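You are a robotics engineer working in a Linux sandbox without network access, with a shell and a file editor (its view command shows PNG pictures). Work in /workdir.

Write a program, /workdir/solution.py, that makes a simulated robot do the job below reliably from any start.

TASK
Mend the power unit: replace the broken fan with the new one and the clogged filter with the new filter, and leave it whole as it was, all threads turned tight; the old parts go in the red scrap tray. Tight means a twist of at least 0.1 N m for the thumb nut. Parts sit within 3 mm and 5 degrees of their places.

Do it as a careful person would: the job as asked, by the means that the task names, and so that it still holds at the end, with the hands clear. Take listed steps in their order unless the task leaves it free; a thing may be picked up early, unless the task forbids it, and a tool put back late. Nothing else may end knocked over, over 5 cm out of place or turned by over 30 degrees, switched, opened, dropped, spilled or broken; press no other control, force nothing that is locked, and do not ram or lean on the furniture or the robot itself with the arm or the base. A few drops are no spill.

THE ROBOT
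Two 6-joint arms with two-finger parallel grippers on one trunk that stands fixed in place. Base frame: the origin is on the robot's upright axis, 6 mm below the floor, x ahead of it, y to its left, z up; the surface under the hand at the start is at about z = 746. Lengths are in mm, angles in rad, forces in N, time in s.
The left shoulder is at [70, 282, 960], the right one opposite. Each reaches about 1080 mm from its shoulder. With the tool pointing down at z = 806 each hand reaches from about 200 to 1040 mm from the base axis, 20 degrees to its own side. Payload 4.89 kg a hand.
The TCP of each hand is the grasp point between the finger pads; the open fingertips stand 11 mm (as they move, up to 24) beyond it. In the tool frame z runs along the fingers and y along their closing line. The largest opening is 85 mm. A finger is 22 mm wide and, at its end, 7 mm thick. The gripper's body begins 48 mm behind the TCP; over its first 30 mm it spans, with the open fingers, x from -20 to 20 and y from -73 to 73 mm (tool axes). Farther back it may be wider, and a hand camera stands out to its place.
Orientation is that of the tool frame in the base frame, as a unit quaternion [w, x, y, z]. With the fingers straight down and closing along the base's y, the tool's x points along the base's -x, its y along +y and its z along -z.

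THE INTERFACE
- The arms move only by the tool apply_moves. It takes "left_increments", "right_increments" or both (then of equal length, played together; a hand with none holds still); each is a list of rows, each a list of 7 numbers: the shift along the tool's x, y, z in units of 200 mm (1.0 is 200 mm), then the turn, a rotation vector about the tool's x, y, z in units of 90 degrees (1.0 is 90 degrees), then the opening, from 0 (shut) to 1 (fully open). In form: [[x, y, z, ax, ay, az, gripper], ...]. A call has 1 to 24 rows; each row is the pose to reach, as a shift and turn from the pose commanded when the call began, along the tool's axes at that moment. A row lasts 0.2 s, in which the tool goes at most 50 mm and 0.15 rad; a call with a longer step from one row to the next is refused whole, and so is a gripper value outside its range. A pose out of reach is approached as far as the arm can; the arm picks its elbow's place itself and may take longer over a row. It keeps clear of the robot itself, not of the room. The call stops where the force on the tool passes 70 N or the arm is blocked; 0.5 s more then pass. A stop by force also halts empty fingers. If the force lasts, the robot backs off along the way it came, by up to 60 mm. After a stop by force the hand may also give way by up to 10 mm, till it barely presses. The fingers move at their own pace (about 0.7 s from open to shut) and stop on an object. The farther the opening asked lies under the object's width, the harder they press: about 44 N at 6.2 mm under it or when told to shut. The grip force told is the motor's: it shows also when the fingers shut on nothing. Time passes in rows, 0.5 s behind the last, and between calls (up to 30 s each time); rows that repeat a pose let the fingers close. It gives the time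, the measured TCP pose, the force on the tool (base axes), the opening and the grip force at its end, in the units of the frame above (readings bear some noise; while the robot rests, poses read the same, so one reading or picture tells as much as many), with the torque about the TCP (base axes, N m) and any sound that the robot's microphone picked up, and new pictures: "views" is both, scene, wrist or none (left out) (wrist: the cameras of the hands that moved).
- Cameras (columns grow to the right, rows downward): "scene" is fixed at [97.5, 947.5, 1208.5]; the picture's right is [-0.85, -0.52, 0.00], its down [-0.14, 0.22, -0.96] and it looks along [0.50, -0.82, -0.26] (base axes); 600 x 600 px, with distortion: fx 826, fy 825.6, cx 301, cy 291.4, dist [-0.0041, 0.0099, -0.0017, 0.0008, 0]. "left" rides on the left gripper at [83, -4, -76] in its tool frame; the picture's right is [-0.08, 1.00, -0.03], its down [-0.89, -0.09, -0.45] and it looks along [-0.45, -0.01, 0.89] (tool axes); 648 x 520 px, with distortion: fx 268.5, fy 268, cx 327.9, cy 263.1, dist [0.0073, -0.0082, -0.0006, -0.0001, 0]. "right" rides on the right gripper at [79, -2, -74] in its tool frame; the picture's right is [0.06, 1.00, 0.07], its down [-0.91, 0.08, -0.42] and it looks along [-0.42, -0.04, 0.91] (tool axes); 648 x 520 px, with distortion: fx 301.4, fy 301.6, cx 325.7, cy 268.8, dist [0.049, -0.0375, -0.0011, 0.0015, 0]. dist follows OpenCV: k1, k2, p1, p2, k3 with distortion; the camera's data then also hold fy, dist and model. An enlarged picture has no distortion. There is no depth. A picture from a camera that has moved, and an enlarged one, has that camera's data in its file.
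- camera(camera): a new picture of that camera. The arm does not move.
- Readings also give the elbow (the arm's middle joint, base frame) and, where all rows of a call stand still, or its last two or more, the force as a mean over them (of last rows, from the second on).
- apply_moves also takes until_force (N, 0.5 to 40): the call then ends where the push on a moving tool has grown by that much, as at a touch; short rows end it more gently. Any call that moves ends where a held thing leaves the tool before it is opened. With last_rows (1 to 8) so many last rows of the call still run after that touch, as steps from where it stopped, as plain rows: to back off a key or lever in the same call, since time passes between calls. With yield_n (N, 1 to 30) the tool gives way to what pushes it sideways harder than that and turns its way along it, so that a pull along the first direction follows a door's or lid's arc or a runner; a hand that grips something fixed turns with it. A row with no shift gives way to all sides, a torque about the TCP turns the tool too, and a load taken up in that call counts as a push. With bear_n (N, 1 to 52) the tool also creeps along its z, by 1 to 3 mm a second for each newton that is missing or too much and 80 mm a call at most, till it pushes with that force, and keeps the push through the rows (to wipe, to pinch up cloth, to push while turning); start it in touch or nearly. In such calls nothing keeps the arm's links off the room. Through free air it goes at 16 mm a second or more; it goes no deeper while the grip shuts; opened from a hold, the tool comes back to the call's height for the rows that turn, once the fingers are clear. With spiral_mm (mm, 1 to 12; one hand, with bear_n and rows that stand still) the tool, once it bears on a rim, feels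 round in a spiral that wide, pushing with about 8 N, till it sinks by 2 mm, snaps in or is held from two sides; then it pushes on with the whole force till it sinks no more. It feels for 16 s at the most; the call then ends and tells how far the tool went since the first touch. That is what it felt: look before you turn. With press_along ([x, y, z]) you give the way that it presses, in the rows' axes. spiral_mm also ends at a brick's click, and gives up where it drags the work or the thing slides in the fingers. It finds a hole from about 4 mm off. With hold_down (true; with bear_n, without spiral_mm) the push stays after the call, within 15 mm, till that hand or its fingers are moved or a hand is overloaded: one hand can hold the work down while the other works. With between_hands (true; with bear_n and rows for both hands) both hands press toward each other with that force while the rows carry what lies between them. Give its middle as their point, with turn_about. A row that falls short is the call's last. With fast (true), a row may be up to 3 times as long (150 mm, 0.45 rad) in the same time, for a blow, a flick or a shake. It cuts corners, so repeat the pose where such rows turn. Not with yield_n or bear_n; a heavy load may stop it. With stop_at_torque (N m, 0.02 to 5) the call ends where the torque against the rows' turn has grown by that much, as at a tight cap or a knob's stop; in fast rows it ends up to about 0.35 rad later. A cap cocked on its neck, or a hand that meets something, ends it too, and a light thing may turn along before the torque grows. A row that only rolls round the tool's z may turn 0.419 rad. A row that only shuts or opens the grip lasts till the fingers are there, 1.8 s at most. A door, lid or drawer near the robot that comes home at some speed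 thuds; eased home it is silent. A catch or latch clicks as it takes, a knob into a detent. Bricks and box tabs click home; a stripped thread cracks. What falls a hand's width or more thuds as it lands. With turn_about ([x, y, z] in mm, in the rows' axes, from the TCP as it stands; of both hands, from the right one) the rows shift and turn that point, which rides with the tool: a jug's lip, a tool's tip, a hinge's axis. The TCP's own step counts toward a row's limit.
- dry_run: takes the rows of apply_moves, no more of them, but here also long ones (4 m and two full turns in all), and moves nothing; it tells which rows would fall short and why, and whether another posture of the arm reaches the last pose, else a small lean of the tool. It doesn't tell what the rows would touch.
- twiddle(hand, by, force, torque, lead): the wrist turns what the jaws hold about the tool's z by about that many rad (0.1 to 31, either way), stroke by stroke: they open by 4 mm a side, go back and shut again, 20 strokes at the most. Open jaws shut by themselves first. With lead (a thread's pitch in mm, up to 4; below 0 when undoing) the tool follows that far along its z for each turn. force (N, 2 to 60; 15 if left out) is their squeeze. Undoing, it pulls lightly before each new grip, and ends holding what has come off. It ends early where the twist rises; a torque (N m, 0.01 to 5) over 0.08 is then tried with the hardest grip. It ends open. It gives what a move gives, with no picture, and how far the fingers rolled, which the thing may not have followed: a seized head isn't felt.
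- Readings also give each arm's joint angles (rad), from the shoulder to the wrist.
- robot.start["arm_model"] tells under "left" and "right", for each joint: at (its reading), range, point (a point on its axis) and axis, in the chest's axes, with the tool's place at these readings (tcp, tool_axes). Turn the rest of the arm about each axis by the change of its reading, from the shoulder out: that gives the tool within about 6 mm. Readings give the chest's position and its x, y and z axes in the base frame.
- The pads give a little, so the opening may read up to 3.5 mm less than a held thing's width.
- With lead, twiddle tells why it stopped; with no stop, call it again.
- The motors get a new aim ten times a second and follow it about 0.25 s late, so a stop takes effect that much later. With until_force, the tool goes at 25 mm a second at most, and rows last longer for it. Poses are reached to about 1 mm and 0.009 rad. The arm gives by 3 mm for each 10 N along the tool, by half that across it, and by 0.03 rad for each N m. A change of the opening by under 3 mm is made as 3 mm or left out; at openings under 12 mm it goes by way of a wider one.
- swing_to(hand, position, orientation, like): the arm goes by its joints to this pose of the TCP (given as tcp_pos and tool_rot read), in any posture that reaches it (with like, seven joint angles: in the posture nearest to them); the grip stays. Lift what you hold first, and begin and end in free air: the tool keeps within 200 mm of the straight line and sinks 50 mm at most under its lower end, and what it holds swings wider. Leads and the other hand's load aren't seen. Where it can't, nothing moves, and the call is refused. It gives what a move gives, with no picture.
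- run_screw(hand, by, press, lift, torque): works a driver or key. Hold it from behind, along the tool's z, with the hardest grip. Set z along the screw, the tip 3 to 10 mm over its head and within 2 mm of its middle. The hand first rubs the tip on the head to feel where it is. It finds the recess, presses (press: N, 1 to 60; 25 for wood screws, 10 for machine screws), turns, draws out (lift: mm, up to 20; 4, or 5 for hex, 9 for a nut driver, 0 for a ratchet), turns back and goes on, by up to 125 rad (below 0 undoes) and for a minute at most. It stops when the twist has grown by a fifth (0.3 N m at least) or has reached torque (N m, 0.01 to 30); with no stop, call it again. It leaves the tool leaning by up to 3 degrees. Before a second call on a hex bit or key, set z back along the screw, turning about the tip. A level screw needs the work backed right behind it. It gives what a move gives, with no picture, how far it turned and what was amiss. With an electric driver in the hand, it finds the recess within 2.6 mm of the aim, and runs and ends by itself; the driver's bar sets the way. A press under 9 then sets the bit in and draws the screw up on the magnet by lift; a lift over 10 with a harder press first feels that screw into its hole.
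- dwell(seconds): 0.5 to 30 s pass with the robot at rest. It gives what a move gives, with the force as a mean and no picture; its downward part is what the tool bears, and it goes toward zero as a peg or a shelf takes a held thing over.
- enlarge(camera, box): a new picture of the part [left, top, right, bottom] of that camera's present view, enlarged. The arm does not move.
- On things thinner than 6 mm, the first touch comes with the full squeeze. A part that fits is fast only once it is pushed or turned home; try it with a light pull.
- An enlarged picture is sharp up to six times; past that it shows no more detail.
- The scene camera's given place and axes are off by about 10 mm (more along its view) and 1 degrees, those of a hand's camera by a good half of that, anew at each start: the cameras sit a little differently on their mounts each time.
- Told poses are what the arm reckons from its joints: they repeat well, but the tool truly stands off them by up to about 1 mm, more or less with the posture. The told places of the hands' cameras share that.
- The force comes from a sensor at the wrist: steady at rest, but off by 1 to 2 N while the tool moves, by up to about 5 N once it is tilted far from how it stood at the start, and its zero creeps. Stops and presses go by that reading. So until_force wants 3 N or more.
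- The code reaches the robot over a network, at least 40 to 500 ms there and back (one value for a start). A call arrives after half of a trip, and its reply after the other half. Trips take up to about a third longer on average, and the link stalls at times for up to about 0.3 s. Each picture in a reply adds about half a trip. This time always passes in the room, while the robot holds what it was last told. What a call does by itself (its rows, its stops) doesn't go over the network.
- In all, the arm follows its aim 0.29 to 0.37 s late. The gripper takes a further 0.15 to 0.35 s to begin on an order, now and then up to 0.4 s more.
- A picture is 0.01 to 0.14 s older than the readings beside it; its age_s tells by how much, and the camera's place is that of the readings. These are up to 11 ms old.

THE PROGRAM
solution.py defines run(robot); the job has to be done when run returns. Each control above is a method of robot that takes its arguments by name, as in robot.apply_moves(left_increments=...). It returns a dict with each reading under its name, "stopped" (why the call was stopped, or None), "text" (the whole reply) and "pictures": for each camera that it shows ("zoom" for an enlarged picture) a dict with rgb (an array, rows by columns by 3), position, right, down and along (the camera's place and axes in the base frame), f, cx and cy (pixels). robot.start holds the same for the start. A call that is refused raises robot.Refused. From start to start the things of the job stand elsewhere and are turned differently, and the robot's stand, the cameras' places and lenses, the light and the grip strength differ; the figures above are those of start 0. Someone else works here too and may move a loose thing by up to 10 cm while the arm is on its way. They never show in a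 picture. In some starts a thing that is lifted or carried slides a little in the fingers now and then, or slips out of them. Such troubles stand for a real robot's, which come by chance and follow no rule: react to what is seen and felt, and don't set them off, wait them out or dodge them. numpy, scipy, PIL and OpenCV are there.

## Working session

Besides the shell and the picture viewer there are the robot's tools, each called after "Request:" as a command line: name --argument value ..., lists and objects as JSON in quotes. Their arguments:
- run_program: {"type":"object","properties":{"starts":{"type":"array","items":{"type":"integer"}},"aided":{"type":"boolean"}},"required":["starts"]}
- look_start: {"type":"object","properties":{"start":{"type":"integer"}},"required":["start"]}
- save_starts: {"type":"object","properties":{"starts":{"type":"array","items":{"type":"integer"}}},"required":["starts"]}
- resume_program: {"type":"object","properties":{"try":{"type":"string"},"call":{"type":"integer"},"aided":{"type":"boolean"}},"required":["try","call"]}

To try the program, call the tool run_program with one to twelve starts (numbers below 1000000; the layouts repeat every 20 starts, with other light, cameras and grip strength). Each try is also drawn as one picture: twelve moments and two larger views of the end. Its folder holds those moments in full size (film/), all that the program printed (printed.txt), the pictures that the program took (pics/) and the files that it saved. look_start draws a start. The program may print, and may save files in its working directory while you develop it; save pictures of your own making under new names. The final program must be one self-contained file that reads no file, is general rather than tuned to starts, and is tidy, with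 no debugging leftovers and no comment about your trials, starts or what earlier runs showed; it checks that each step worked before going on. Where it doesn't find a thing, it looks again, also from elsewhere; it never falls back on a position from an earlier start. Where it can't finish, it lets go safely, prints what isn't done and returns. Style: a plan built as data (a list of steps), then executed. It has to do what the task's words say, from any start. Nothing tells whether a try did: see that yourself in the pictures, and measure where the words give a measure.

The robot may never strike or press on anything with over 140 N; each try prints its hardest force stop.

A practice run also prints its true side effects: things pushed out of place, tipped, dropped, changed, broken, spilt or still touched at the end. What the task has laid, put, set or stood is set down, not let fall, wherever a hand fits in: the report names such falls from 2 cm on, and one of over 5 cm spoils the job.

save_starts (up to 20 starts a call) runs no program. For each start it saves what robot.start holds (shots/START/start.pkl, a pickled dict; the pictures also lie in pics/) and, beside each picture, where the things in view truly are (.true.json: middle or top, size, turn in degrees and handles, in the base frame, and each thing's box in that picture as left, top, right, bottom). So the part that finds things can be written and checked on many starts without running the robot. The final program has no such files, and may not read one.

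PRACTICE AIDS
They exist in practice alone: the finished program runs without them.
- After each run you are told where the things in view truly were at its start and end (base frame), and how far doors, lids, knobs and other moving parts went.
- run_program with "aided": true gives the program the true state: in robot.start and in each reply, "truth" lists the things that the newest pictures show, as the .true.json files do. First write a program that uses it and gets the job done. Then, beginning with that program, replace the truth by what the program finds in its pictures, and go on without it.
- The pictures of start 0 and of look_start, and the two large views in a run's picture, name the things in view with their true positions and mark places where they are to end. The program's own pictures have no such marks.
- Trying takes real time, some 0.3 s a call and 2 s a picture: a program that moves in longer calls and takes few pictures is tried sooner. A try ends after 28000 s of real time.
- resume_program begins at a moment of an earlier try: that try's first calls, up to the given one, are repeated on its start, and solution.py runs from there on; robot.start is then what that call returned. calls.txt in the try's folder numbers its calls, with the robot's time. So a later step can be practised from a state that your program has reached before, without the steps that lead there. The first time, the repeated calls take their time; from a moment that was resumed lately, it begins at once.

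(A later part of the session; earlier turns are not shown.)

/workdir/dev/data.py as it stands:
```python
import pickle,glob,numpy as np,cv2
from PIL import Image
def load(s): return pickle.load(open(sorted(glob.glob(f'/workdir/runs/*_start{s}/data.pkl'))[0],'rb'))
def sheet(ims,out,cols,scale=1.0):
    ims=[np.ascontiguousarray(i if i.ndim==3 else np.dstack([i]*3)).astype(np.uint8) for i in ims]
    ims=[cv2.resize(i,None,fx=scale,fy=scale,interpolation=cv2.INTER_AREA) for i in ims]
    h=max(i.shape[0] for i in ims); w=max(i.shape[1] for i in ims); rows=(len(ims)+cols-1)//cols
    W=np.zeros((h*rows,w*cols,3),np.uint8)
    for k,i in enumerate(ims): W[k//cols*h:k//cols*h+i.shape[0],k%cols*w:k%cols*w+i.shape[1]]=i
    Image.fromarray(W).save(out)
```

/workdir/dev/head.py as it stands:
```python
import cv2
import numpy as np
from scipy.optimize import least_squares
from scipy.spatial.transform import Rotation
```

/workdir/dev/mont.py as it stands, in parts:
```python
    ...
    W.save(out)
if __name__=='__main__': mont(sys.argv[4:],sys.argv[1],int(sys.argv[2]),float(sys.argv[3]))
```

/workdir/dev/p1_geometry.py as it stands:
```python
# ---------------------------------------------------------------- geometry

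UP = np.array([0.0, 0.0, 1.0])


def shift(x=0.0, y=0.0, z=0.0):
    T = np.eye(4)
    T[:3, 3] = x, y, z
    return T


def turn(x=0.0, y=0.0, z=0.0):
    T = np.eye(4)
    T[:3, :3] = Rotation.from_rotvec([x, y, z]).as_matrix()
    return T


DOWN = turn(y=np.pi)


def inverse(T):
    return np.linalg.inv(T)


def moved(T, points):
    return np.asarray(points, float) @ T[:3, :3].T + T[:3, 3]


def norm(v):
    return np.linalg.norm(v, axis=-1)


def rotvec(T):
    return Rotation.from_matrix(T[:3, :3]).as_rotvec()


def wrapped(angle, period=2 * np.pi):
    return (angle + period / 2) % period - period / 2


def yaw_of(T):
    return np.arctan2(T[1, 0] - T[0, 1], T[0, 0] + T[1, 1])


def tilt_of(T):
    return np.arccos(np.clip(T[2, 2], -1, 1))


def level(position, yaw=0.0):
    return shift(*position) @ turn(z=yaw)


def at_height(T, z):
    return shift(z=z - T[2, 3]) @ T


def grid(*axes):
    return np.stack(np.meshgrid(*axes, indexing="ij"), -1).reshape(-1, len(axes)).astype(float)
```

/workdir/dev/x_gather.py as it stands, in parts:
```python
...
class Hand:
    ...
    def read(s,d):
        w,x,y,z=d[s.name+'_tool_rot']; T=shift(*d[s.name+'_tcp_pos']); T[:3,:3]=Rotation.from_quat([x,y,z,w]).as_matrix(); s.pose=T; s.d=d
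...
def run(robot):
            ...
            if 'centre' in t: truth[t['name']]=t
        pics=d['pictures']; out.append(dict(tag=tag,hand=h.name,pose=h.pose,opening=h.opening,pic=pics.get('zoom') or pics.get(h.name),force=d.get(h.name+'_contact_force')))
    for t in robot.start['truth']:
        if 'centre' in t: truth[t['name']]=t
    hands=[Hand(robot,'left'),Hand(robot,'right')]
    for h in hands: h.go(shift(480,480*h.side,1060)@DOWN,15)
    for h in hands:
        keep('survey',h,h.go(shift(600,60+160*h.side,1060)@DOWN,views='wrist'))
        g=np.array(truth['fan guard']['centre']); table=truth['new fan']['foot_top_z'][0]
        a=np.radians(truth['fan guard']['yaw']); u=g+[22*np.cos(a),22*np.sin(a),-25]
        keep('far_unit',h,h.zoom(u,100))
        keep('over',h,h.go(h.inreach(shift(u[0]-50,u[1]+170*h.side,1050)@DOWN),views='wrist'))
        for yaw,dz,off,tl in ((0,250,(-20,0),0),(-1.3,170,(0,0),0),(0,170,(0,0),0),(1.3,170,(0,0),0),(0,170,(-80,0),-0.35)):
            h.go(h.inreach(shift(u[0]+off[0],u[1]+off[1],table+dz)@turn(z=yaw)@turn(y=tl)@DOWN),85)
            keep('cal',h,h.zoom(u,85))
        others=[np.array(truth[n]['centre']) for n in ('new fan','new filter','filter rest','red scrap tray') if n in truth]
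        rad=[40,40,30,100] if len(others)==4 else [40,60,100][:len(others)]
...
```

View /tmp/m.png

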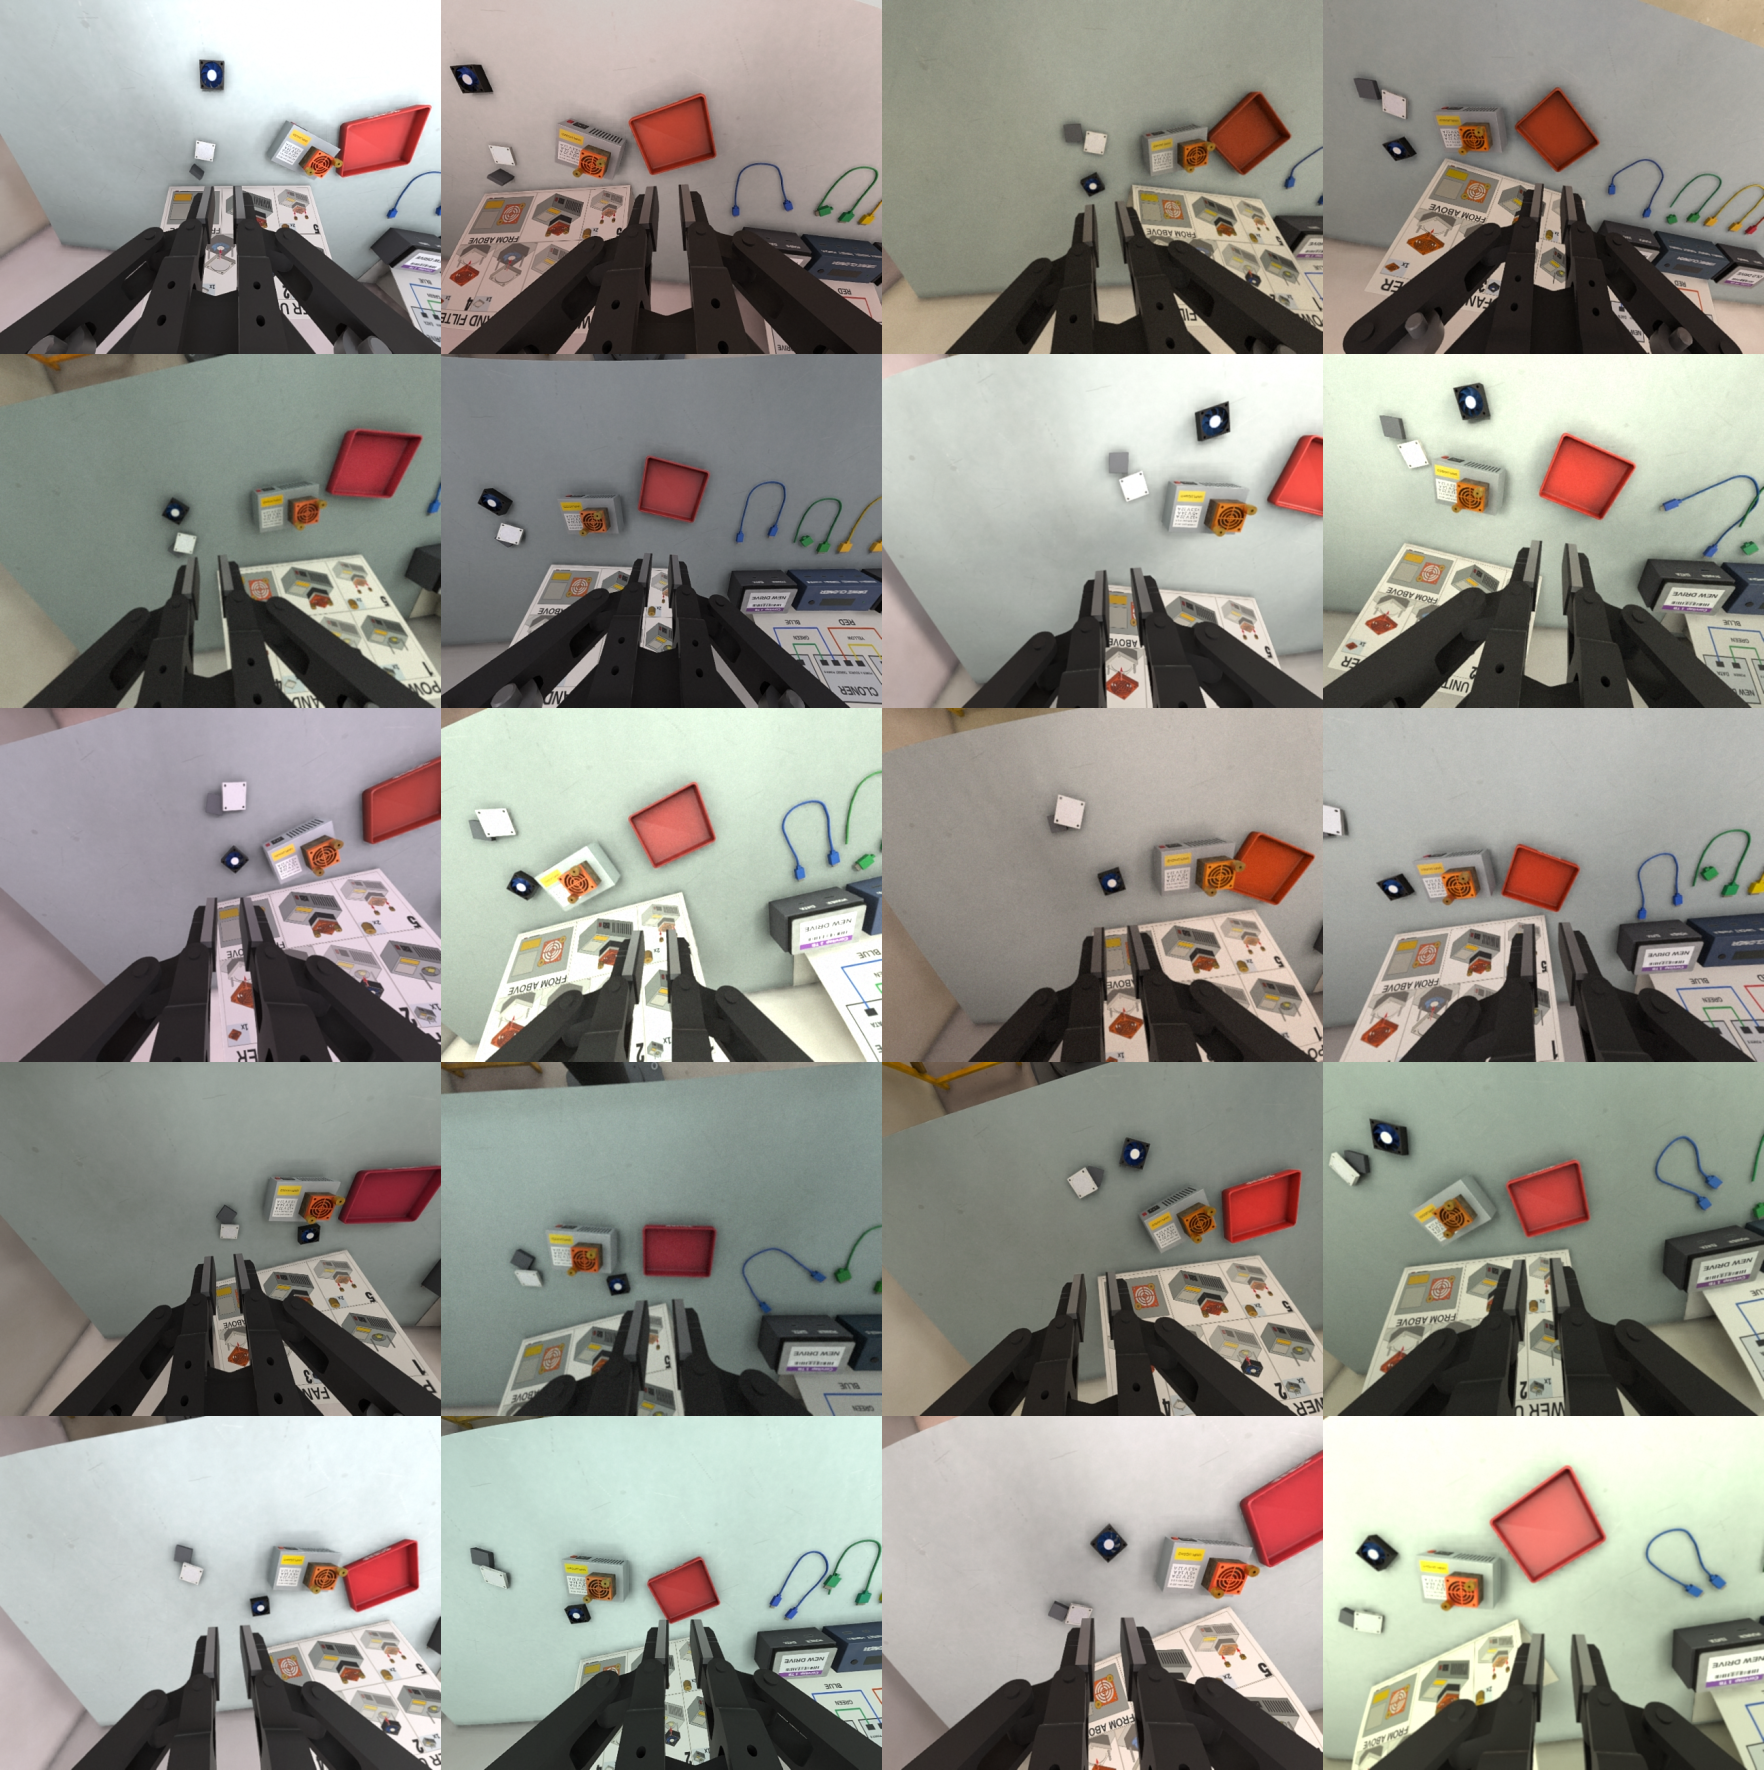

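```bash
cd /workdir/dev; python3 -c "
from data import *
ims=[]
for tag in ('cal','new fan','new filter'):
  for s in range(100,110):
    D=load(s)
    L=[x['pic']['rgb'] for x in D['shots'] if x['tag']==tag]
    ims.append(L[1+s%3] if tag=='cal' else cv2.resize(L[0][87:433,108:540],(648,520)))
sheet(ims,'/tmp/m.png',5,0.55)
"
```

```text
(no output)
```

View /tmp/m.png

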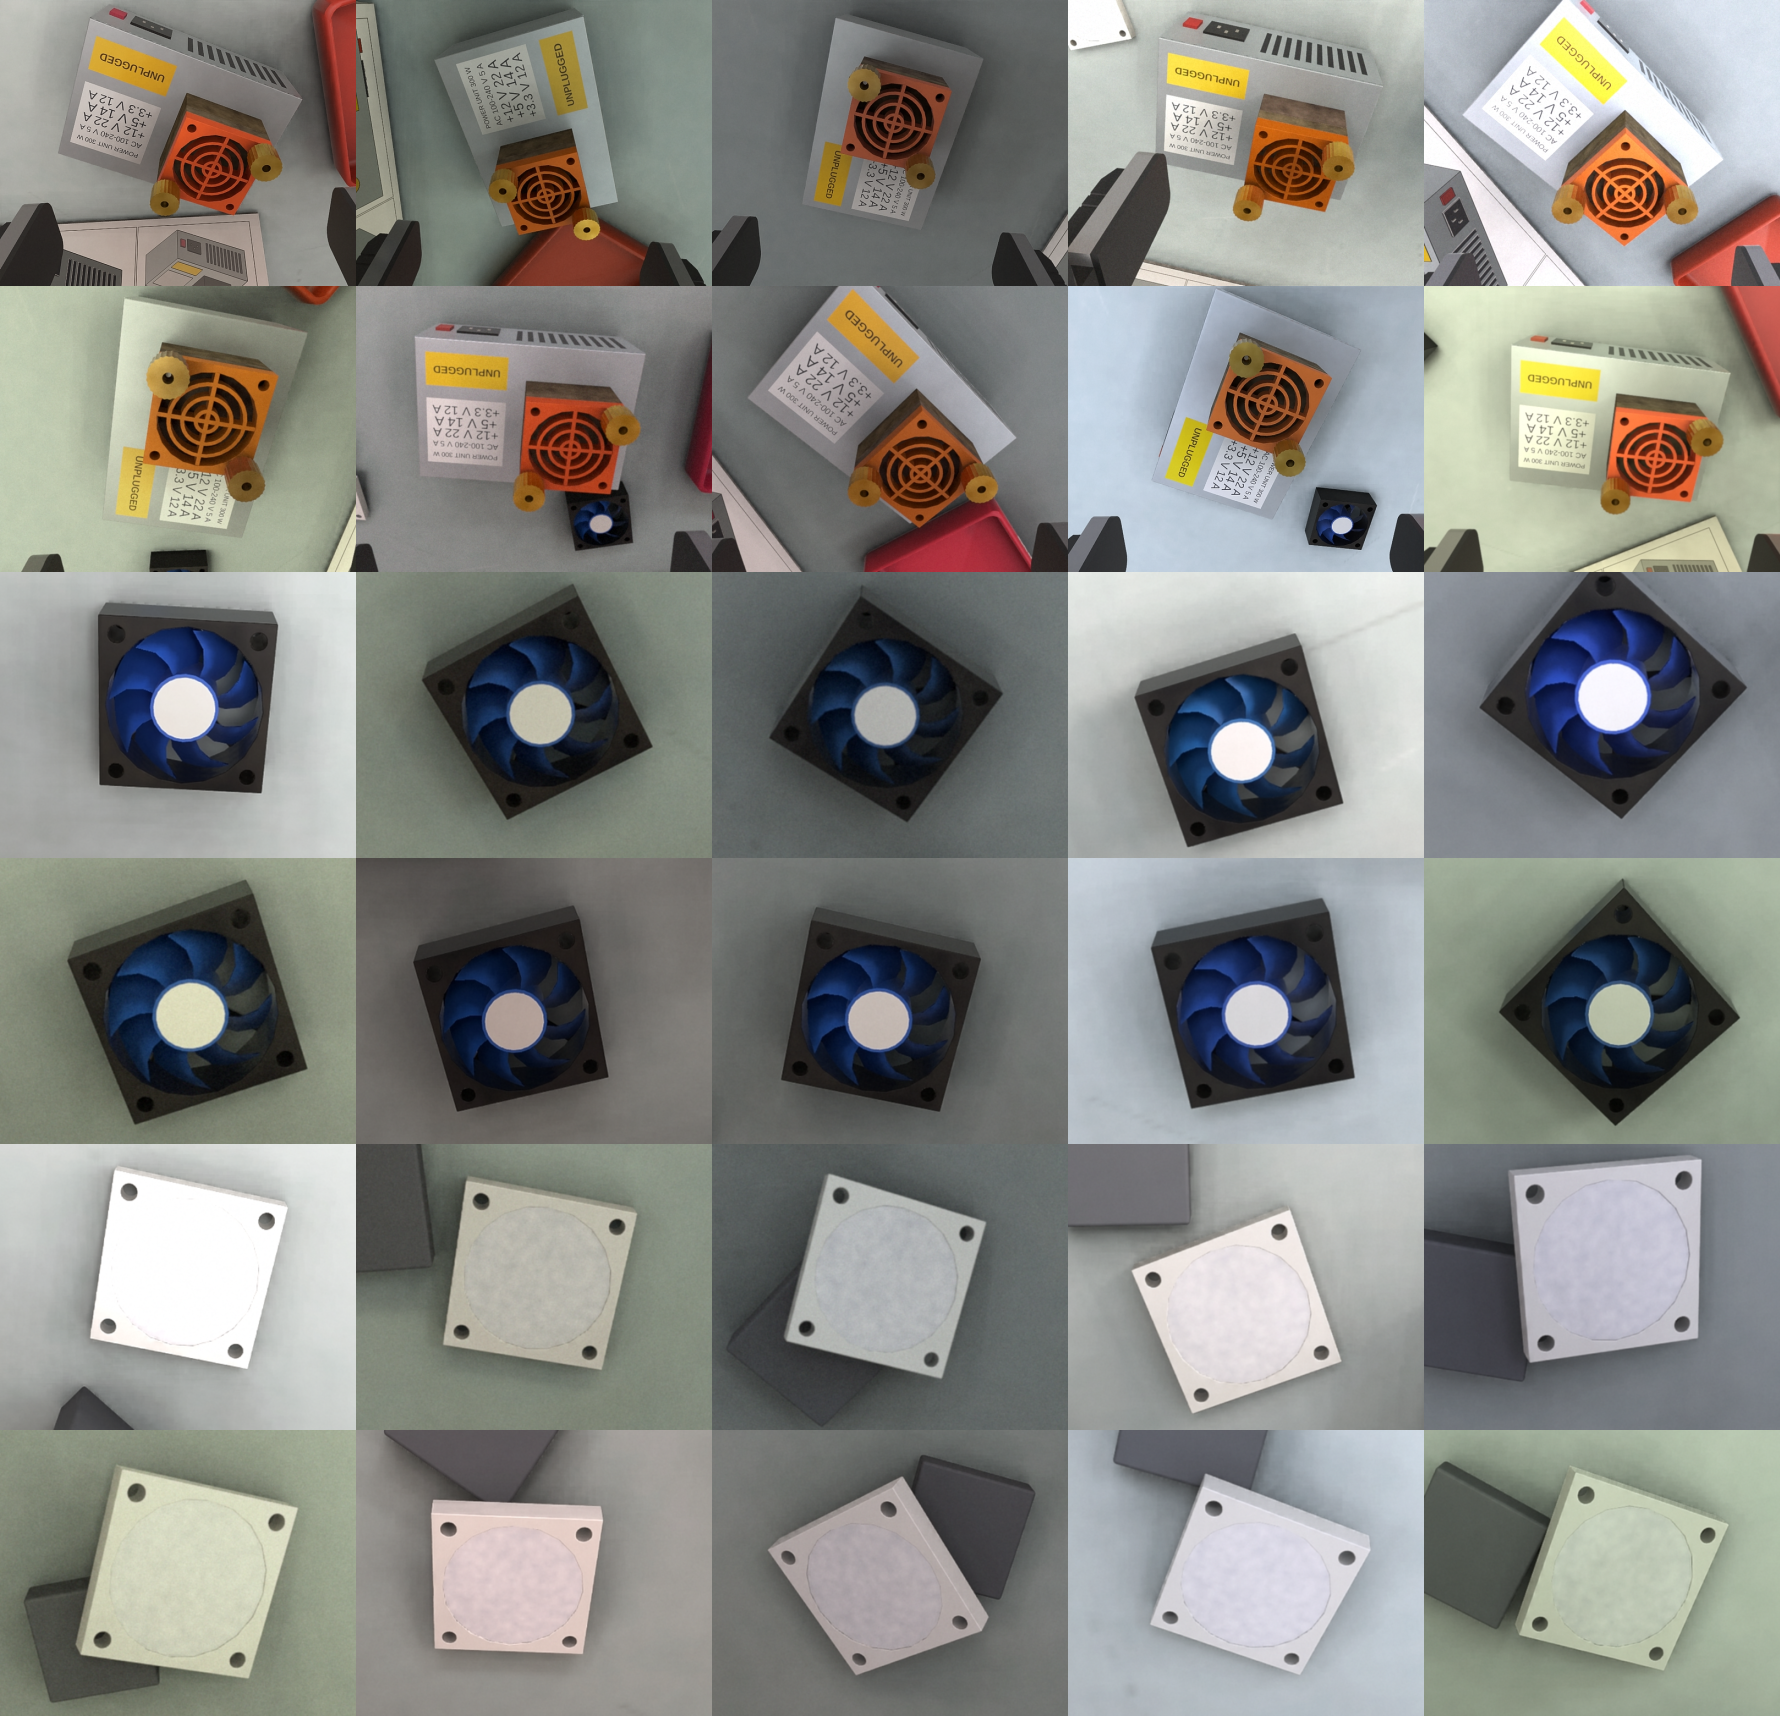

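```bash
cd /workdir/dev; cat > p3_vision.py <<'EOF'
# ---------------------------------------------------------------- pictures

def camera_pose(picture):
    T = shift(*picture["position"])
    axes = np.array([picture["right"], picture["down"], picture["along"]]).T
    T[:3, :3] = Rotation.from_matrix(axes).as_matrix()
    return T


def ramp(x, zero, one):
    return np.clip((x - zero) / (one - zero), 0, 1)


class View:
    """A hand camera's picture, with the boxes that stand in its way."""

    def __init__(self, picture, correction, blinds):
        self.rgb = np.asarray(picture["rgb"], np.float32)
        self.told = camera_pose(picture)
        self.pose = self.told @ correction
        self.blinds = blinds
        self.focal = np.array([picture["f"], picture.get("fy", picture["f"])])
        self.middle = np.array([picture["cx"], picture["cy"]])
        self.dist = picture.get("dist")
        pixels = self.rgb[::4, ::4].reshape(-1, 3)
        top = pixels.max(1)
        plain = (pixels.min(1) > 0.65 * top) & (top > 0.6 * np.percentile(top, 80))
        self.grey = np.median(pixels[plain] if plain.any() else pixels, 0) + 1

    @property
    def eye(self):
        return self.pose[:3, 3]

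    def pixel_size(self, point):
        return max((point - self.eye) @ self.pose[:3, 2], 20.0) / self.focal[0]

    def project(self, points):
        c = (points - self.eye) @ self.pose[:3, :3]
        xy = np.clip(c[..., :2] / np.maximum(c[..., 2:], 1.0), -50, 50)
        if self.dist is not None:
            k1, k2, p1, p2, k3 = self.dist
            x, y = xy[..., 0], xy[..., 1]
            r2 = np.minimum(x * x + y * y, 2.0)
            gain = 1 + r2 * (k1 + r2 * (k2 + r2 * k3))
            xy = np.stack([x * gain + 2 * p1 * x * y + p2 * (r2 + 2 * x * x),
                           y * gain + 2 * p2 * x * y + p1 * (r2 + 2 * y * y)], -1)
        return xy * self.focal + self.middle

    def colours(self, points):
        uv = self.project(points).astype(np.float32).reshape(len(points), -1, 2)
        rgb = cv2.remap(self.rgb, uv, None, cv2.INTER_LINEAR, borderMode=cv2.BORDER_REPLICATE)
        return rgb.reshape(points.shape)

    def sees(self, points, boxes=()):
        uv = self.project(points)
        seen = ((uv > 3) & (uv < np.array(self.rgb.shape[1::-1]) - 4)).all(-1)
        for T, low, high in [*self.blinds, *boxes]:
            start = moved(inverse(T), points)
            way = moved(inverse(T), self.eye) - start + 1e-9
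            a, b = (low - start) / way, (high - start) / way
            enter, leave = np.minimum(a, b).max(-1), np.maximum(a, b).min(-1)
            seen &= ~((enter < leave) & (leave > 0) & (enter < 1))
        return seen

    def tints(self, rgb):
        """How well each pixel of an image fits each named colour, from 0 to 1."""
        hsv = cv2.cvtColor((rgb / self.grey).astype(np.float32), cv2.COLOR_RGB2HSV)
        hue, full, bright = np.moveaxis(hsv, -1, 0)

        def near(middle, width):
            return ramp(abs(wrapped(hue - middle, 360)), width + 8, width)

        return {
            "red": near(3, 30) * ramp(full, 0.25, 0.45) * ramp(bright, 0.5, 0.8),
            "yellow": near(48, 18) * ramp(full, 0.2, 0.45),
            "blue": near(220, 30) * ramp(full, 0.25, 0.45),
            "brown": near(32, 25) * ramp(full, 0.12, 0.22) * ramp(full, 0.8, 0.65)
            * ramp(bright, 1.3, 1.0),
            "black": ramp(bright, 0.7, 0.5),
            "white": ramp(bright, 0.75, 1.1) * ramp(full, 0.4, 0.25),
            "grey": ramp(bright, 0.4, 0.6) * ramp(full, 0.35, 0.2),
        }

    def from_above(self, middle, half, step):
        """The level plane through a point: its grid of places and their colours."""
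        n = int(half / step)
        line = np.arange(-n, n + 1) * step
        places = (grid(line, line, [0]) + middle).reshape(len(line), len(line), 3)
        corners = grid([-step / 4, step / 4], [-step / 4, step / 4], [0])
        return places, np.mean([self.colours(places + c) for c in corners], 0)

EOF
cat > lib.py <<'EOF'
import glob,os
_d=os.path.dirname(os.path.abspath(__file__))
for _f in [_d+'/head.py']+sorted(glob.glob(_d+'/p[0-9]*.py')):
    exec(compile(open(_f).read(),_f,'exec'),globals())
EOF
python3 -c "
from data import *
from lib import *
D=load(101); t=D['truth']; k=47.3/40
x=[x for x in D['shots'] if x['tag']=='cal'][2]
v=View(x['pic'],np.eye(4),[])
g=t['fan guard']; U=level([*g['centre'][:2],731],np.radians(g['yaw']))
def orth(v,U,z,x0,x1,y0,y1,r,gs):
    P=grid(np.arange(y1,y0,-r),np.arange(x0,x1,r),[z])[:,[1,0,2]]; n=len(np.arange(x0,x1,r))
    im=v.colours(moved(U,P*k).reshape(-1,n,3)).astype(np.uint8).copy()
    for a in range(int(x0),int(x1),gs):
        cv2.putText(im,str(a),(int((a-x0)/r),10),0,0.35,(0,0,255))
        for b in range(int(y0),int(y1),gs): cv2.circle(im,(int((a-x0)/r),int((y1-b)/r)),1,(0,0,255)); cv2.putText(im,str(b),(0,int((y1-b)/r)),0,0.35,(0,0,255))
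    return im
sheet([orth(v,U,47,-40,80,-50,50,0.2,10),orth(v,U,76,-30,30,-25,25,0.1,5)],'/tmp/m.png',2)
"
```

```text
(no output)
```

View /tmp/m.png

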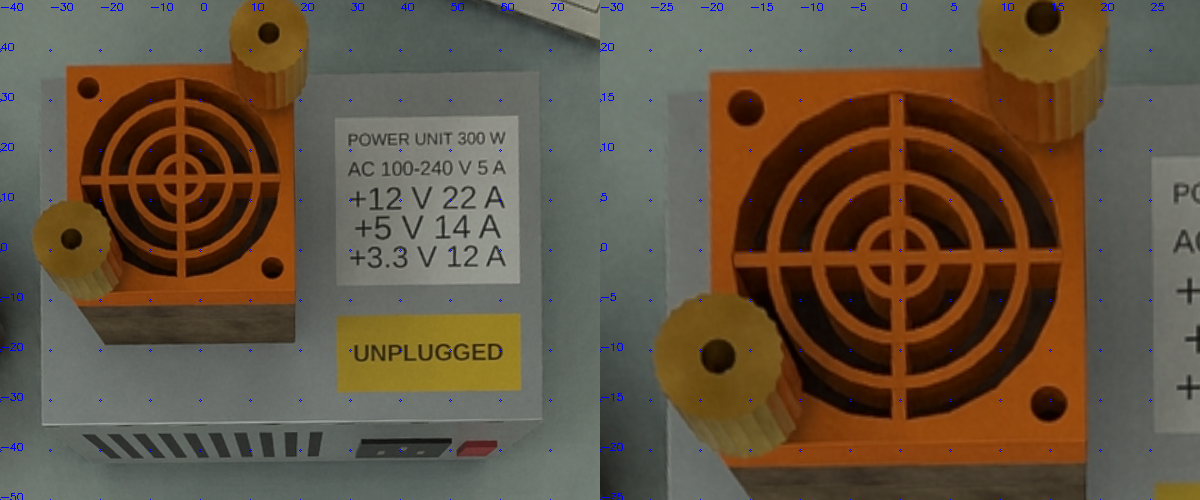

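```bash
cd /workdir/dev; cat > p2_shapes.py <<'EOF'
# ---------------------------------------------------------------- shapes

def edges(points, tangents, face, other_face, contour=False):
    """Edge samples: place, direction, the normals of the two faces that meet there, and
    whether the edge shows only as an outline."""
    columns = [np.broadcast_to(c, np.shape(points)) for c in (points, tangents, face, other_face)]
    return np.column_stack([*columns, np.full(len(points), contour)])


def line(a, b, face=UP, other_face=UP, spacing=2.5, contour=False):
    a, b = np.array(a, float), np.array(b, float)
    n = max(2, round(norm(b - a) / spacing))
    points = a + np.outer((np.arange(n) + 0.5) / n, b - a)
    return edges(points, (b - a) / norm(b - a), face, other_face, contour)


def outward(angles):
    return np.stack([np.cos(angles), np.sin(angles), np.zeros_like(angles)], -1)


def circle(middle, radius, n, face=UP):
    """A level circle, seen from the side of `face`; with None, from outside."""
    out = outward((np.arange(n) + 0.5) * 2 * np.pi / n)
    face = out if face is None else face
    return edges(middle + radius * out, np.cross(UP, out), face, face)


def corners_of(x0, x1, y0, y1, z):
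    points = np.array([[x0, y0, z], [x1, y0, z], [x1, y1, z], [x0, y1, z]], float)
    return list(zip(points, np.roll(points, -1, 0)))


def rectangle(x0, x1, y0, y1, z):
    return np.vstack([line(a, b) for a, b in corners_of(x0, x1, y0, y1, z)])


def block(x0, x1, y0, y1, height, spacing=2.5, foot=True):
    parts = []
    for a, b in corners_of(x0, x1, y0, y1, 0):
        side = np.cross(b - a, UP) / norm(b - a)
        parts.append(line(a + height * UP, b + height * UP, UP, side, spacing))
        if foot:
            parts.append(line(a, b, -UP, side, spacing))
            parts.append(line(a, a + height * UP, side, np.cross(side, UP), 2 * spacing, True))
    return np.vstack(parts)


class Shape:
    """What a thing looks like: its edges, its coloured spots, and boxes that it fills."""

    def __init__(self, edge_list, spots=(), boxes=()):
        self.edges = np.vstack(edge_list)
        self.spots = [(tint, np.array(points, float)) for tint, points in spots]
        self.boxes = [(np.array(low, float), np.array(high, float)) for low, high in boxes]

    def changed(self, scale=1.0, offset=(0, 0, 0)):
        rows = self.edges.copy()
        rows[:, :3] = rows[:, :3] * scale + offset
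        return Shape([rows], [(tint, p * scale + offset) for tint, p in self.spots],
                     [(a * scale + offset, b * scale + offset) for a, b in self.boxes])

    def __add__(self, other):
        return Shape([self.edges, other.edges], self.spots + other.spots, self.boxes + other.boxes)

    def solids(self, pose):
        return [(pose, low + 0.3, high - 0.3) for low, high in self.boxes]

    def facing(self, pose, eye):
        """Which edge samples are turned toward the eye."""
        way = moved(inverse(pose), eye) - self.edges[:, :3]
        way /= norm(way)[:, None]
        a, b = (way * self.edges[:, 6:9]).sum(1), (way * self.edges[:, 9:12]).sum(1)
        across = abs((way * self.edges[:, 3:6]).sum(1)) < 0.97
        return np.where(self.edges[:, 12] > 0, a * b < 0, np.maximum(a, b) > 0.1) & across

    def visible(self, pose, view):
        seen = view.sees(moved(pose, self.edges[:, :3]), self.solids(pose))
        return np.flatnonzero(self.facing(pose, view.eye) & seen)

EOF
cat > p4_fit.py <<'EOF'
# ---------------------------------------------------------------- fitting shapes to pictures

Match = namedtuple("Match", "index planes offsets found")


def match_edges(view, shape, pose, reach):
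    """Looks across each visible edge sample, `reach` mm either way, for an edge in the picture.
    Each one found is given as the normal of the plane that it spans with the eye."""
    index = shape.visible(pose, view)
    if not len(index):
        return Match(index, np.zeros((0, 3)), np.zeros(0), np.zeros(0, bool))
    points = moved(pose, shape.edges[index, :3])
    tangents = shape.edges[index, 3:6] @ pose[:3, :3].T
    across = np.cross(points - view.eye, tangents)
    across /= norm(across)[:, None]
    pixel = view.pixel_size(points.mean(0))
    reach = max(reach, 2.5 * pixel)
    steps = np.arange(-int(2 * reach / pixel) - 7, int(2 * reach / pixel) + 8) * pixel / 2
    lines = points[:, None] + steps[:, None] * across[:, None]
    profile = np.mean([view.colours(lines + k * pixel * tangents[:, None])
                       for k in range(-2, 3)], 0)
    slope = norm(gaussian_filter1d(profile, 2.0, axis=1, order=1))[:, 6:-6]
    steps = steps[7:-7]
    before, here, after = slope[:, :-2], slope[:, 1:-1], slope[:, 2:]
    contrast = here / (profile[:, 7:-7].mean(2) + 80)
    merit = np.where((here >= before) & (here > after) & (contrast > 0.005),
                     np.sqrt(np.minimum(contrast, 0.06)), 0) * np.exp(-(steps / reach) ** 2)
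    best = np.arange(len(index)), merit.argmax(1)
    bend = np.maximum(2 * here[best] - before[best] - after[best], 1e-6)
    offsets = steps[best[1]] + np.clip((after[best] - before[best]) / bend, -1, 1) * pixel / 4
    planes = np.cross(points + offsets[:, None] * across - view.eye, tangents)
    return Match(index, planes / norm(planes)[:, None], offsets, merit[best] > 0)


def refine(view, shape, pose, slack, reaches=(2.0, 1.4, 0.9, 0.6, 0.4, 0.4)):
    """Moves a shape onto the picture's edges. `slack` tells how far the pose may be off: along
    the base's axes (mm), then about them (rad). Gives the pose and the share of edges seen."""
    pose, change = pose.copy(), np.zeros(6)
    stiffness = np.diag(1 / np.array(slack, float) ** 2)
    for reach in reaches:
        match = match_edges(view, shape, pose, reach)
        planes, model = match.planes[match.found], shape.edges[match.index[match.found], :3]
        spread = max(reach / 3, 0.5 * view.pixel_size(pose[:3, 3]))
        for _ in range(4):
            points = moved(pose, model)
            errors = ((points - view.eye) * planes).sum(1)
            J = np.hstack([planes, np.cross(points - pose[:3, 3], planes)])
            weighted = J.T / (spread ** 2 + errors ** 2) / 4
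            step = -np.linalg.solve(weighted @ J + stiffness, weighted @ errors + stiffness @ change)
            change += step
            pose[:3, :3] = turn(*step[3:])[:3, :3] @ pose[:3, :3]
            pose[:3, 3] += step[:3]
    match = match_edges(view, shape, pose, reaches[-1])
    close = match.found & (abs(match.offsets) < max(0.25, view.pixel_size(pose[:3, 3])))
    return pose, close.sum() / max(len(close), 0.5 * shape.facing(pose, view.eye).sum(), 1)


def edge_maps(image):
    """For each of eight directions, how near each pixel is to an edge that runs across it."""
    image = cv2.GaussianBlur(image, (0, 0), 0.7)
    gx, gy = (g / (image.mean(2, keepdims=True) + 80) for g in np.gradient(image, axis=(0, 1)))
    slopes = [norm(gx * np.cos(a) + gy * np.sin(a)) for a in np.arange(8) * np.pi / 8]
    maps = []
    for k in range(8):
        own = np.maximum(slopes[k] - 1.5 * slopes[k - 4] - 0.004, 0).astype(np.float32)
        near = cv2.dilate(own / (own + 0.02), np.ones((3, 3), np.uint8))
        maps.append(cv2.GaussianBlur(near, (0, 0), 0.8))
    return [maps[k] - 0.4 * maps[k - 4] for k in range(8)]


def search(view, guesses, radius, step):
    """Slides each (shape, pose) sideways over the picture, by up to `radius` mm. Gives, best
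    first, the (merit, shape, pose) at which edges and colours agree with it."""
    shape, pose = guesses[0]
    middle = moved(pose, np.median(shape.edges[shape.facing(pose, view.eye), :3], 0))

    def flattened(points):
        rays = points - view.eye
        return (view.eye + rays * ((middle[2] - view.eye[2]) / rays[:, 2:]) - middle)[:, :2] / step

    n = int(radius / step)
    rim = int(max(abs(flattened(moved(T, s.edges[:, :3]))).max() for s, T in guesses) + 16 / step)
    places, image = view.from_above(middle, (n + rim + 0.5) * step, step)
    seen = view.sees(places)
    directions = [m * seen for m in edge_maps(image)]
    tints = {name: np.where(seen, m, 0.4).astype(np.float32)
             for name, m in view.tints(image).items()}

    def slid(maps, points):
        total = np.zeros((2 * n + 1, 2 * n + 1), np.float32)
        for layer, (i, j) in zip(maps, np.clip(np.rint(points).astype(int) + rim, 0, 2 * rim)):
            total += layer[i:i + 2 * n + 1, j:j + 2 * n + 1]
        return total / max(len(points), 1)

    results = []
    for shape, pose in guesses:
        rows = shape.edges[shape.facing(pose, view.eye)]
        rows = rows[~hidden(moved(pose, rows[:, :3]), view.eye, shape.solids(pose))]
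        rows = rows[::1 + len(rows) // 200]
        points = flattened(moved(pose, rows[:, :3]))
        dx, dy = (flattened(moved(pose, rows[:, :3] + rows[:, 3:6])) - points).T
        ways = np.rint(np.arctan2(dx, -dy) * 8 / np.pi).astype(int) % 8
        merit = slid([directions[k] for k in ways], points)
        for tint, spots in shape.spots:
            spots = moved(pose, spots)
            spots = spots[~hidden(spots, view.eye, shape.solids(pose))]
            if len(spots):
                merit *= 0.2 + 0.8 * ramp(slid([tints[tint]] * len(spots), flattened(spots)), 0, 0.7)
        for _ in range(1 if radius < 40 else 4):
            i, j = np.unravel_index(merit.argmax(), merit.shape)
            results.append((float(merit[i, j]), shape, shift((i - n) * step, (j - n) * step) @ pose))
            cv2.circle(merit, (int(j), int(i)), int(15 / step), -1.0, -1)
    return sorted(results, key=lambda result: -result[0])

EOF
python3 - <<'EOF'
s=open('p3_vision.py').read()
a=s.index("        for T, low, high in [*self.blinds"); b=s.index("    def tints")
s=s[:a]+"        return seen & ~hidden(points, self.eye, [*self.blinds, *boxes])\n\n"+s[b:]
open('p3_vision.py','w').write(s)
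open('p1_geometry.py','a').write('''
def hidden(points, eye, boxes):
    """Which points lie behind one of the boxes (pose, low corner, high corner)."""
    behind = np.zeros(points.shape[:-1], bool)
    for T, low, high in boxes:
        start = moved(inverse(T), points)
        way = moved(inverse(T), eye) - start + 1e-9
        a, b = (low - start) / way, (high - start) / way
        enter, leave = np.minimum(a, b).max(-1), np.maximum(a, b).min(-1)
        behind |= (enter < leave) & (leave > 0) & (enter < 1)
    return behind

''')
open('head.py','w').write('''from collections import namedtuple

import cv2
import numpy as np
from scipy.ndimage import gaussian_filter1d
from scipy.optimize import least_squares
from scipy.spatial.transform import Rotation

''')
EOF
cat > t_dims.py <<'EOF'
from data import *
from lib import *
import time,sys
P0=dict(H=47,x0=-32.3,x1=72.5,y0=-37,y1=37,wx0=29.4,wx1=68,wy0=-7,wy1=28,yx0=29.7,yx1=68.3,yy0=-29.8,yy1=-13.7,lz=0.0,gz=28.8,r1=3.9,r2=8.6,r3=13.3,rw=0.7,sw=0.75,ro=17.4,hp=16,hr=1.8,gs=20,nr=6.3,nh=12.1,nhr=1.75)
def guard(p):
    z=6.4; e=[block(-p['gs'],p['gs'],-p['gs'],p['gs'],z,foot=False)]
    for x,y in ((1,1),(1,-1),(-1,1),(-1,-1)): e.append(circle([p['hp']*x,p['hp']*y,z],p['hr'],12))
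    for r,n in ((p['r1'],4),(p['r2'],12),(p['r3'],16)):
        for s in (-1,1): e.append(circle([0,0,z],r+s*p['rw'],n))
    e.append(circle([0,0,z],p['ro'],24))
    for s in (-1,1):
      for r in (-15.6,-11,-6.2,6.2,11,15.6):
        e.append(line([r-.6,s*p['sw'],z],[r+.6,s*p['sw'],z])[:1]); e.append(line([s*p['sw'],r-.6,z],[s*p['sw'],r+.6,z])[:1])
    return Shape(e,[('red',rectangle(-18.7,18.7,-18.7,18.7,z)[::3,:3])],[([-20,-20,0],[20,20,z])])
def nut(p):
    return Shape([circle([0,0,p['nh']],p['nr'],24),circle([0,0,p['nh']],p['nhr'],12)],[],[([-6,-6,0],[6,6,p['nh']])])
def body(p):
    H=p['H']
    return Shape([block(p['x0'],p['x1'],p['y0'],p['y1'],H,4,False),rectangle(p['wx0'],p['wx1'],p['wy0'],p['wy1'],H+p['lz']),rectangle(p['yx0'],p['yx1'],p['yy0'],p['yy1'],H+p['lz'])],
       [('yellow',grid(np.arange(33,67,6),[-27,-16],[H]))],[([-20,-20,H],[20,20,H+22.4])])
def unit(p):
    z=p['H']+p['gz']
    return body(p)+guard(p).changed(1,[0,0,z-6.4])+nut(p).changed(1,[16,16,z+.4])+nut(p).changed(1,[-16,-16,z+.4])
def draw(v,sh,T,reach=0.4):
    im=v.rgb.astype(np.uint8).copy(); m=match_edges(v,sh,T,reach)
    for uv,ok,o in zip(v.project(moved(T,sh.edges[m.index,:3])),m.found,m.offsets):
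        cv2.circle(im,(int(round(uv[0]*4)),int(round(uv[1]*4))),5,(0,255,0) if ok and abs(o)<max(.25,v.pixel_size(T[:3,3])) else (255,0,255),-1,cv2.LINE_AA,2)
    return im
if __name__=='__main__':
    out={}
    for s in range(100,110):
        D=load(s); t=D['truth']; g=t['fan guard']; k=t['vented power unit']['size'][0]/105 if 'vented power unit' in t else g['size'][0]/40
        U=level([*g['centre'][:2],t['new fan']['foot_top_z'][0]],np.radians(g['yaw']))
        sh=unit(P0).changed(k); sc=[];t0=time.time()
        for i,x in enumerate(D['shots']):
            if x['tag']!='cal': continue
            v=View(x['pic'],np.eye(4),[])
            r=search(v,[(sh,shift(z=dz)@U@turn(z=a)) for dz in (-9,-6,-3,0,3,6,9) for a in (-.025,0,.025)],20,0.7)
            T,q=max((refine(v,sh,T,[9,9,9,.03,.03,.1]) for _,_,T in r[:3]),key=lambda a:a[1]); sc.append(round(q,2)); out[s,i]=(T,k)
        print(s,np.array(sc),time.time()-t0)
    pickle.dump(out,open('/tmp/init.pkl','wb'))
EOF
python3 t_dims.py
```

```text
100 [0.85 0.82 0.87 0.82 0.84 0.85 0.89 0.85 0.82 0.85] 1.8295204639434814
101 [0.83 0.89 0.85 0.82 0.87 0.8  0.87 0.84 0.81 0.85] 1.8671083450317383
102 [0.86 0.87 0.9  0.85 0.91 0.83 0.85 0.86 0.88 0.9 ] 1.740703821182251
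103 [0.85 0.86 0.87 0.88 0.86 0.84 0.84 0.86 0.8  0.86] 1.759535551071167
104 [0.84 0.83 0.86 0.83 0.87 0.84 0.81 0.85 0.83 0.9 ] 1.8419926166534424
105 [0.83 0.85 0.86 0.82 0.93 0.81 0.82 0.87 0.85 0.92] 1.8408193588256836
106 [0.85 0.87 0.85 0.81 0.84 0.84 0.88 0.86 0.81 0.85] 1.7861204147338867
107 [0.81 0.85 0.83 0.85 0.82 0.85 0.85 0.88 0.84 0.87] 1.7600178718566895
108 [0.85 0.82 0.83 0.81 0.89 0.85 0.82 0.86 0.84 0.89] 1.6327111721038818
109 [0.84 0.79 0.84 0.82 0.86 0.85 0.78 0.86 0.85 0.89] 1.667759895324707
```

```bash
cd /workdir/dev
cat > t_dims2.py <<'EOF'
from t_dims import *
import lib
init=pickle.load(open('/tmp/init.pkl','rb'))
names=[n for n in P0 if n!='hp']; p=dict(P0)
V={}
for s in range(100,110):
    D=load(s)
    for (ss,i),(T,k) in init.items():
        if ss==s: V[s,i]=[View(D['shots'][i]['pic'],np.eye(4),[]),T,k]
for it in range(7):
    base=unit(p); dP=np.stack([(unit({**p,n:p[n]+1e-6}).edges[:,:3]-base.edges[:,:3])/1e-6 for n in names],-1)
    A={};b={};qs=[];rs=[]
    for key,e in V.items():
        v,T,k=e; sh=base.changed(k); rc=1.0 if it<3 else .5
        T,q=refine(v,sh,T,[9,9,9,.1,.1,.1],(rc,rc)); e[1]=T; qs.append(q)
        m=match_edges(v,sh,T,rc); idx=m.index[m.found]; N=m.planes[m.found]; P=moved(T,sh.edges[idx,:3])
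        r=((P-v.eye)*N).sum(1); w=1/np.sqrt(1+(r/(rc/3))**2); rs+=list(r)
        Jp=np.hstack([N,np.cross(P-T[:3,3],N)])*w[:,None]; Jd=np.einsum('ni,nij->nj',N@T[:3,:3],dP[idx])*k*w[:,None]
        Q=np.linalg.qr(Jp)[0]; Jd-=Q@(Q.T@Jd)
        A[key[0]]=A.get(key[0],0)+Jd.T@Jd; b[key[0]]=b.get(key[0],0)+Jd.T@(r*w)
    d=-np.linalg.solve(sum(A.values())+np.eye(len(names))*1e-3,sum(b.values()))
    for n,x in zip(names,d): p[n]+=x
    print(it,np.mean(qs).round(3),np.median(np.abs(rs)).round(3))
per=np.array([-np.linalg.solve(A[s]+np.eye(len(names))*1e-3,b[s]) for s in A])
print(', '.join(f'{n}={p[n]:.2f}({sd:.2f})' for n,sd in zip(names,per.std(0))))
pickle.dump((p,{k:e[1:] for k,e in V.items()}),open('/tmp/dims.pkl','wb'))
EOF
python3 t_dims2.py
```

```text
Traceback (most recent call last):
  File "/workdir/dev/t_dims2.py", line 11, in <module>
    base=unit(p); dP=np.stack([(unit({**p,n:p[n]+1e-6}).edges[:,:3]-base.edges[:,:3])/1e-6 for n in names],-1)
                                ~~~~~~~~~~~~~~~~~~~~~~~~~~~~~~~~~~~^~~~~~~~~~~~~~~~~
ValueError: operands could not be broadcast together with shapes (486,3) (484,3) 
```

```bash
cd /workdir/dev; sed -i "s/p=dict(P0)$/p={n:x+(0.003*np.random.rand() if n!='hp' else 0) for n,x in P0.items()}/" t_dims2.py; python3 t_dims2.py
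```

```text
0 0.846 0.143
1 0.955 0.076
2 0.976 0.06
3 0.976 0.054
4 0.975 0.053
5 0.975 0.053
6 0.975 0.053
H=47.00(0.00), x0=-33.58(0.05), x1=71.82(0.09), y0=-36.71(0.06), y1=36.70(0.13), wx0=28.77(0.04), wx1=67.20(0.08), wy0=-8.04(0.06), wy1=27.18(0.12), yx0=28.80(0.05), yx1=67.16(0.07), yy0=-30.40(0.06), yy1=-14.45(0.05), lz=0.41(0.03), gz=28.92(0.05), r1=3.81(0.00), r2=8.59(0.01), r3=13.39(0.02), rw=0.73(0.01), sw=0.81(0.01), ro=17.42(0.02), hr=1.84(0.01), gs=19.99(0.02), nr=6.27(0.01), nh=12.33(0.15), nhr=1.63(0.01)
```

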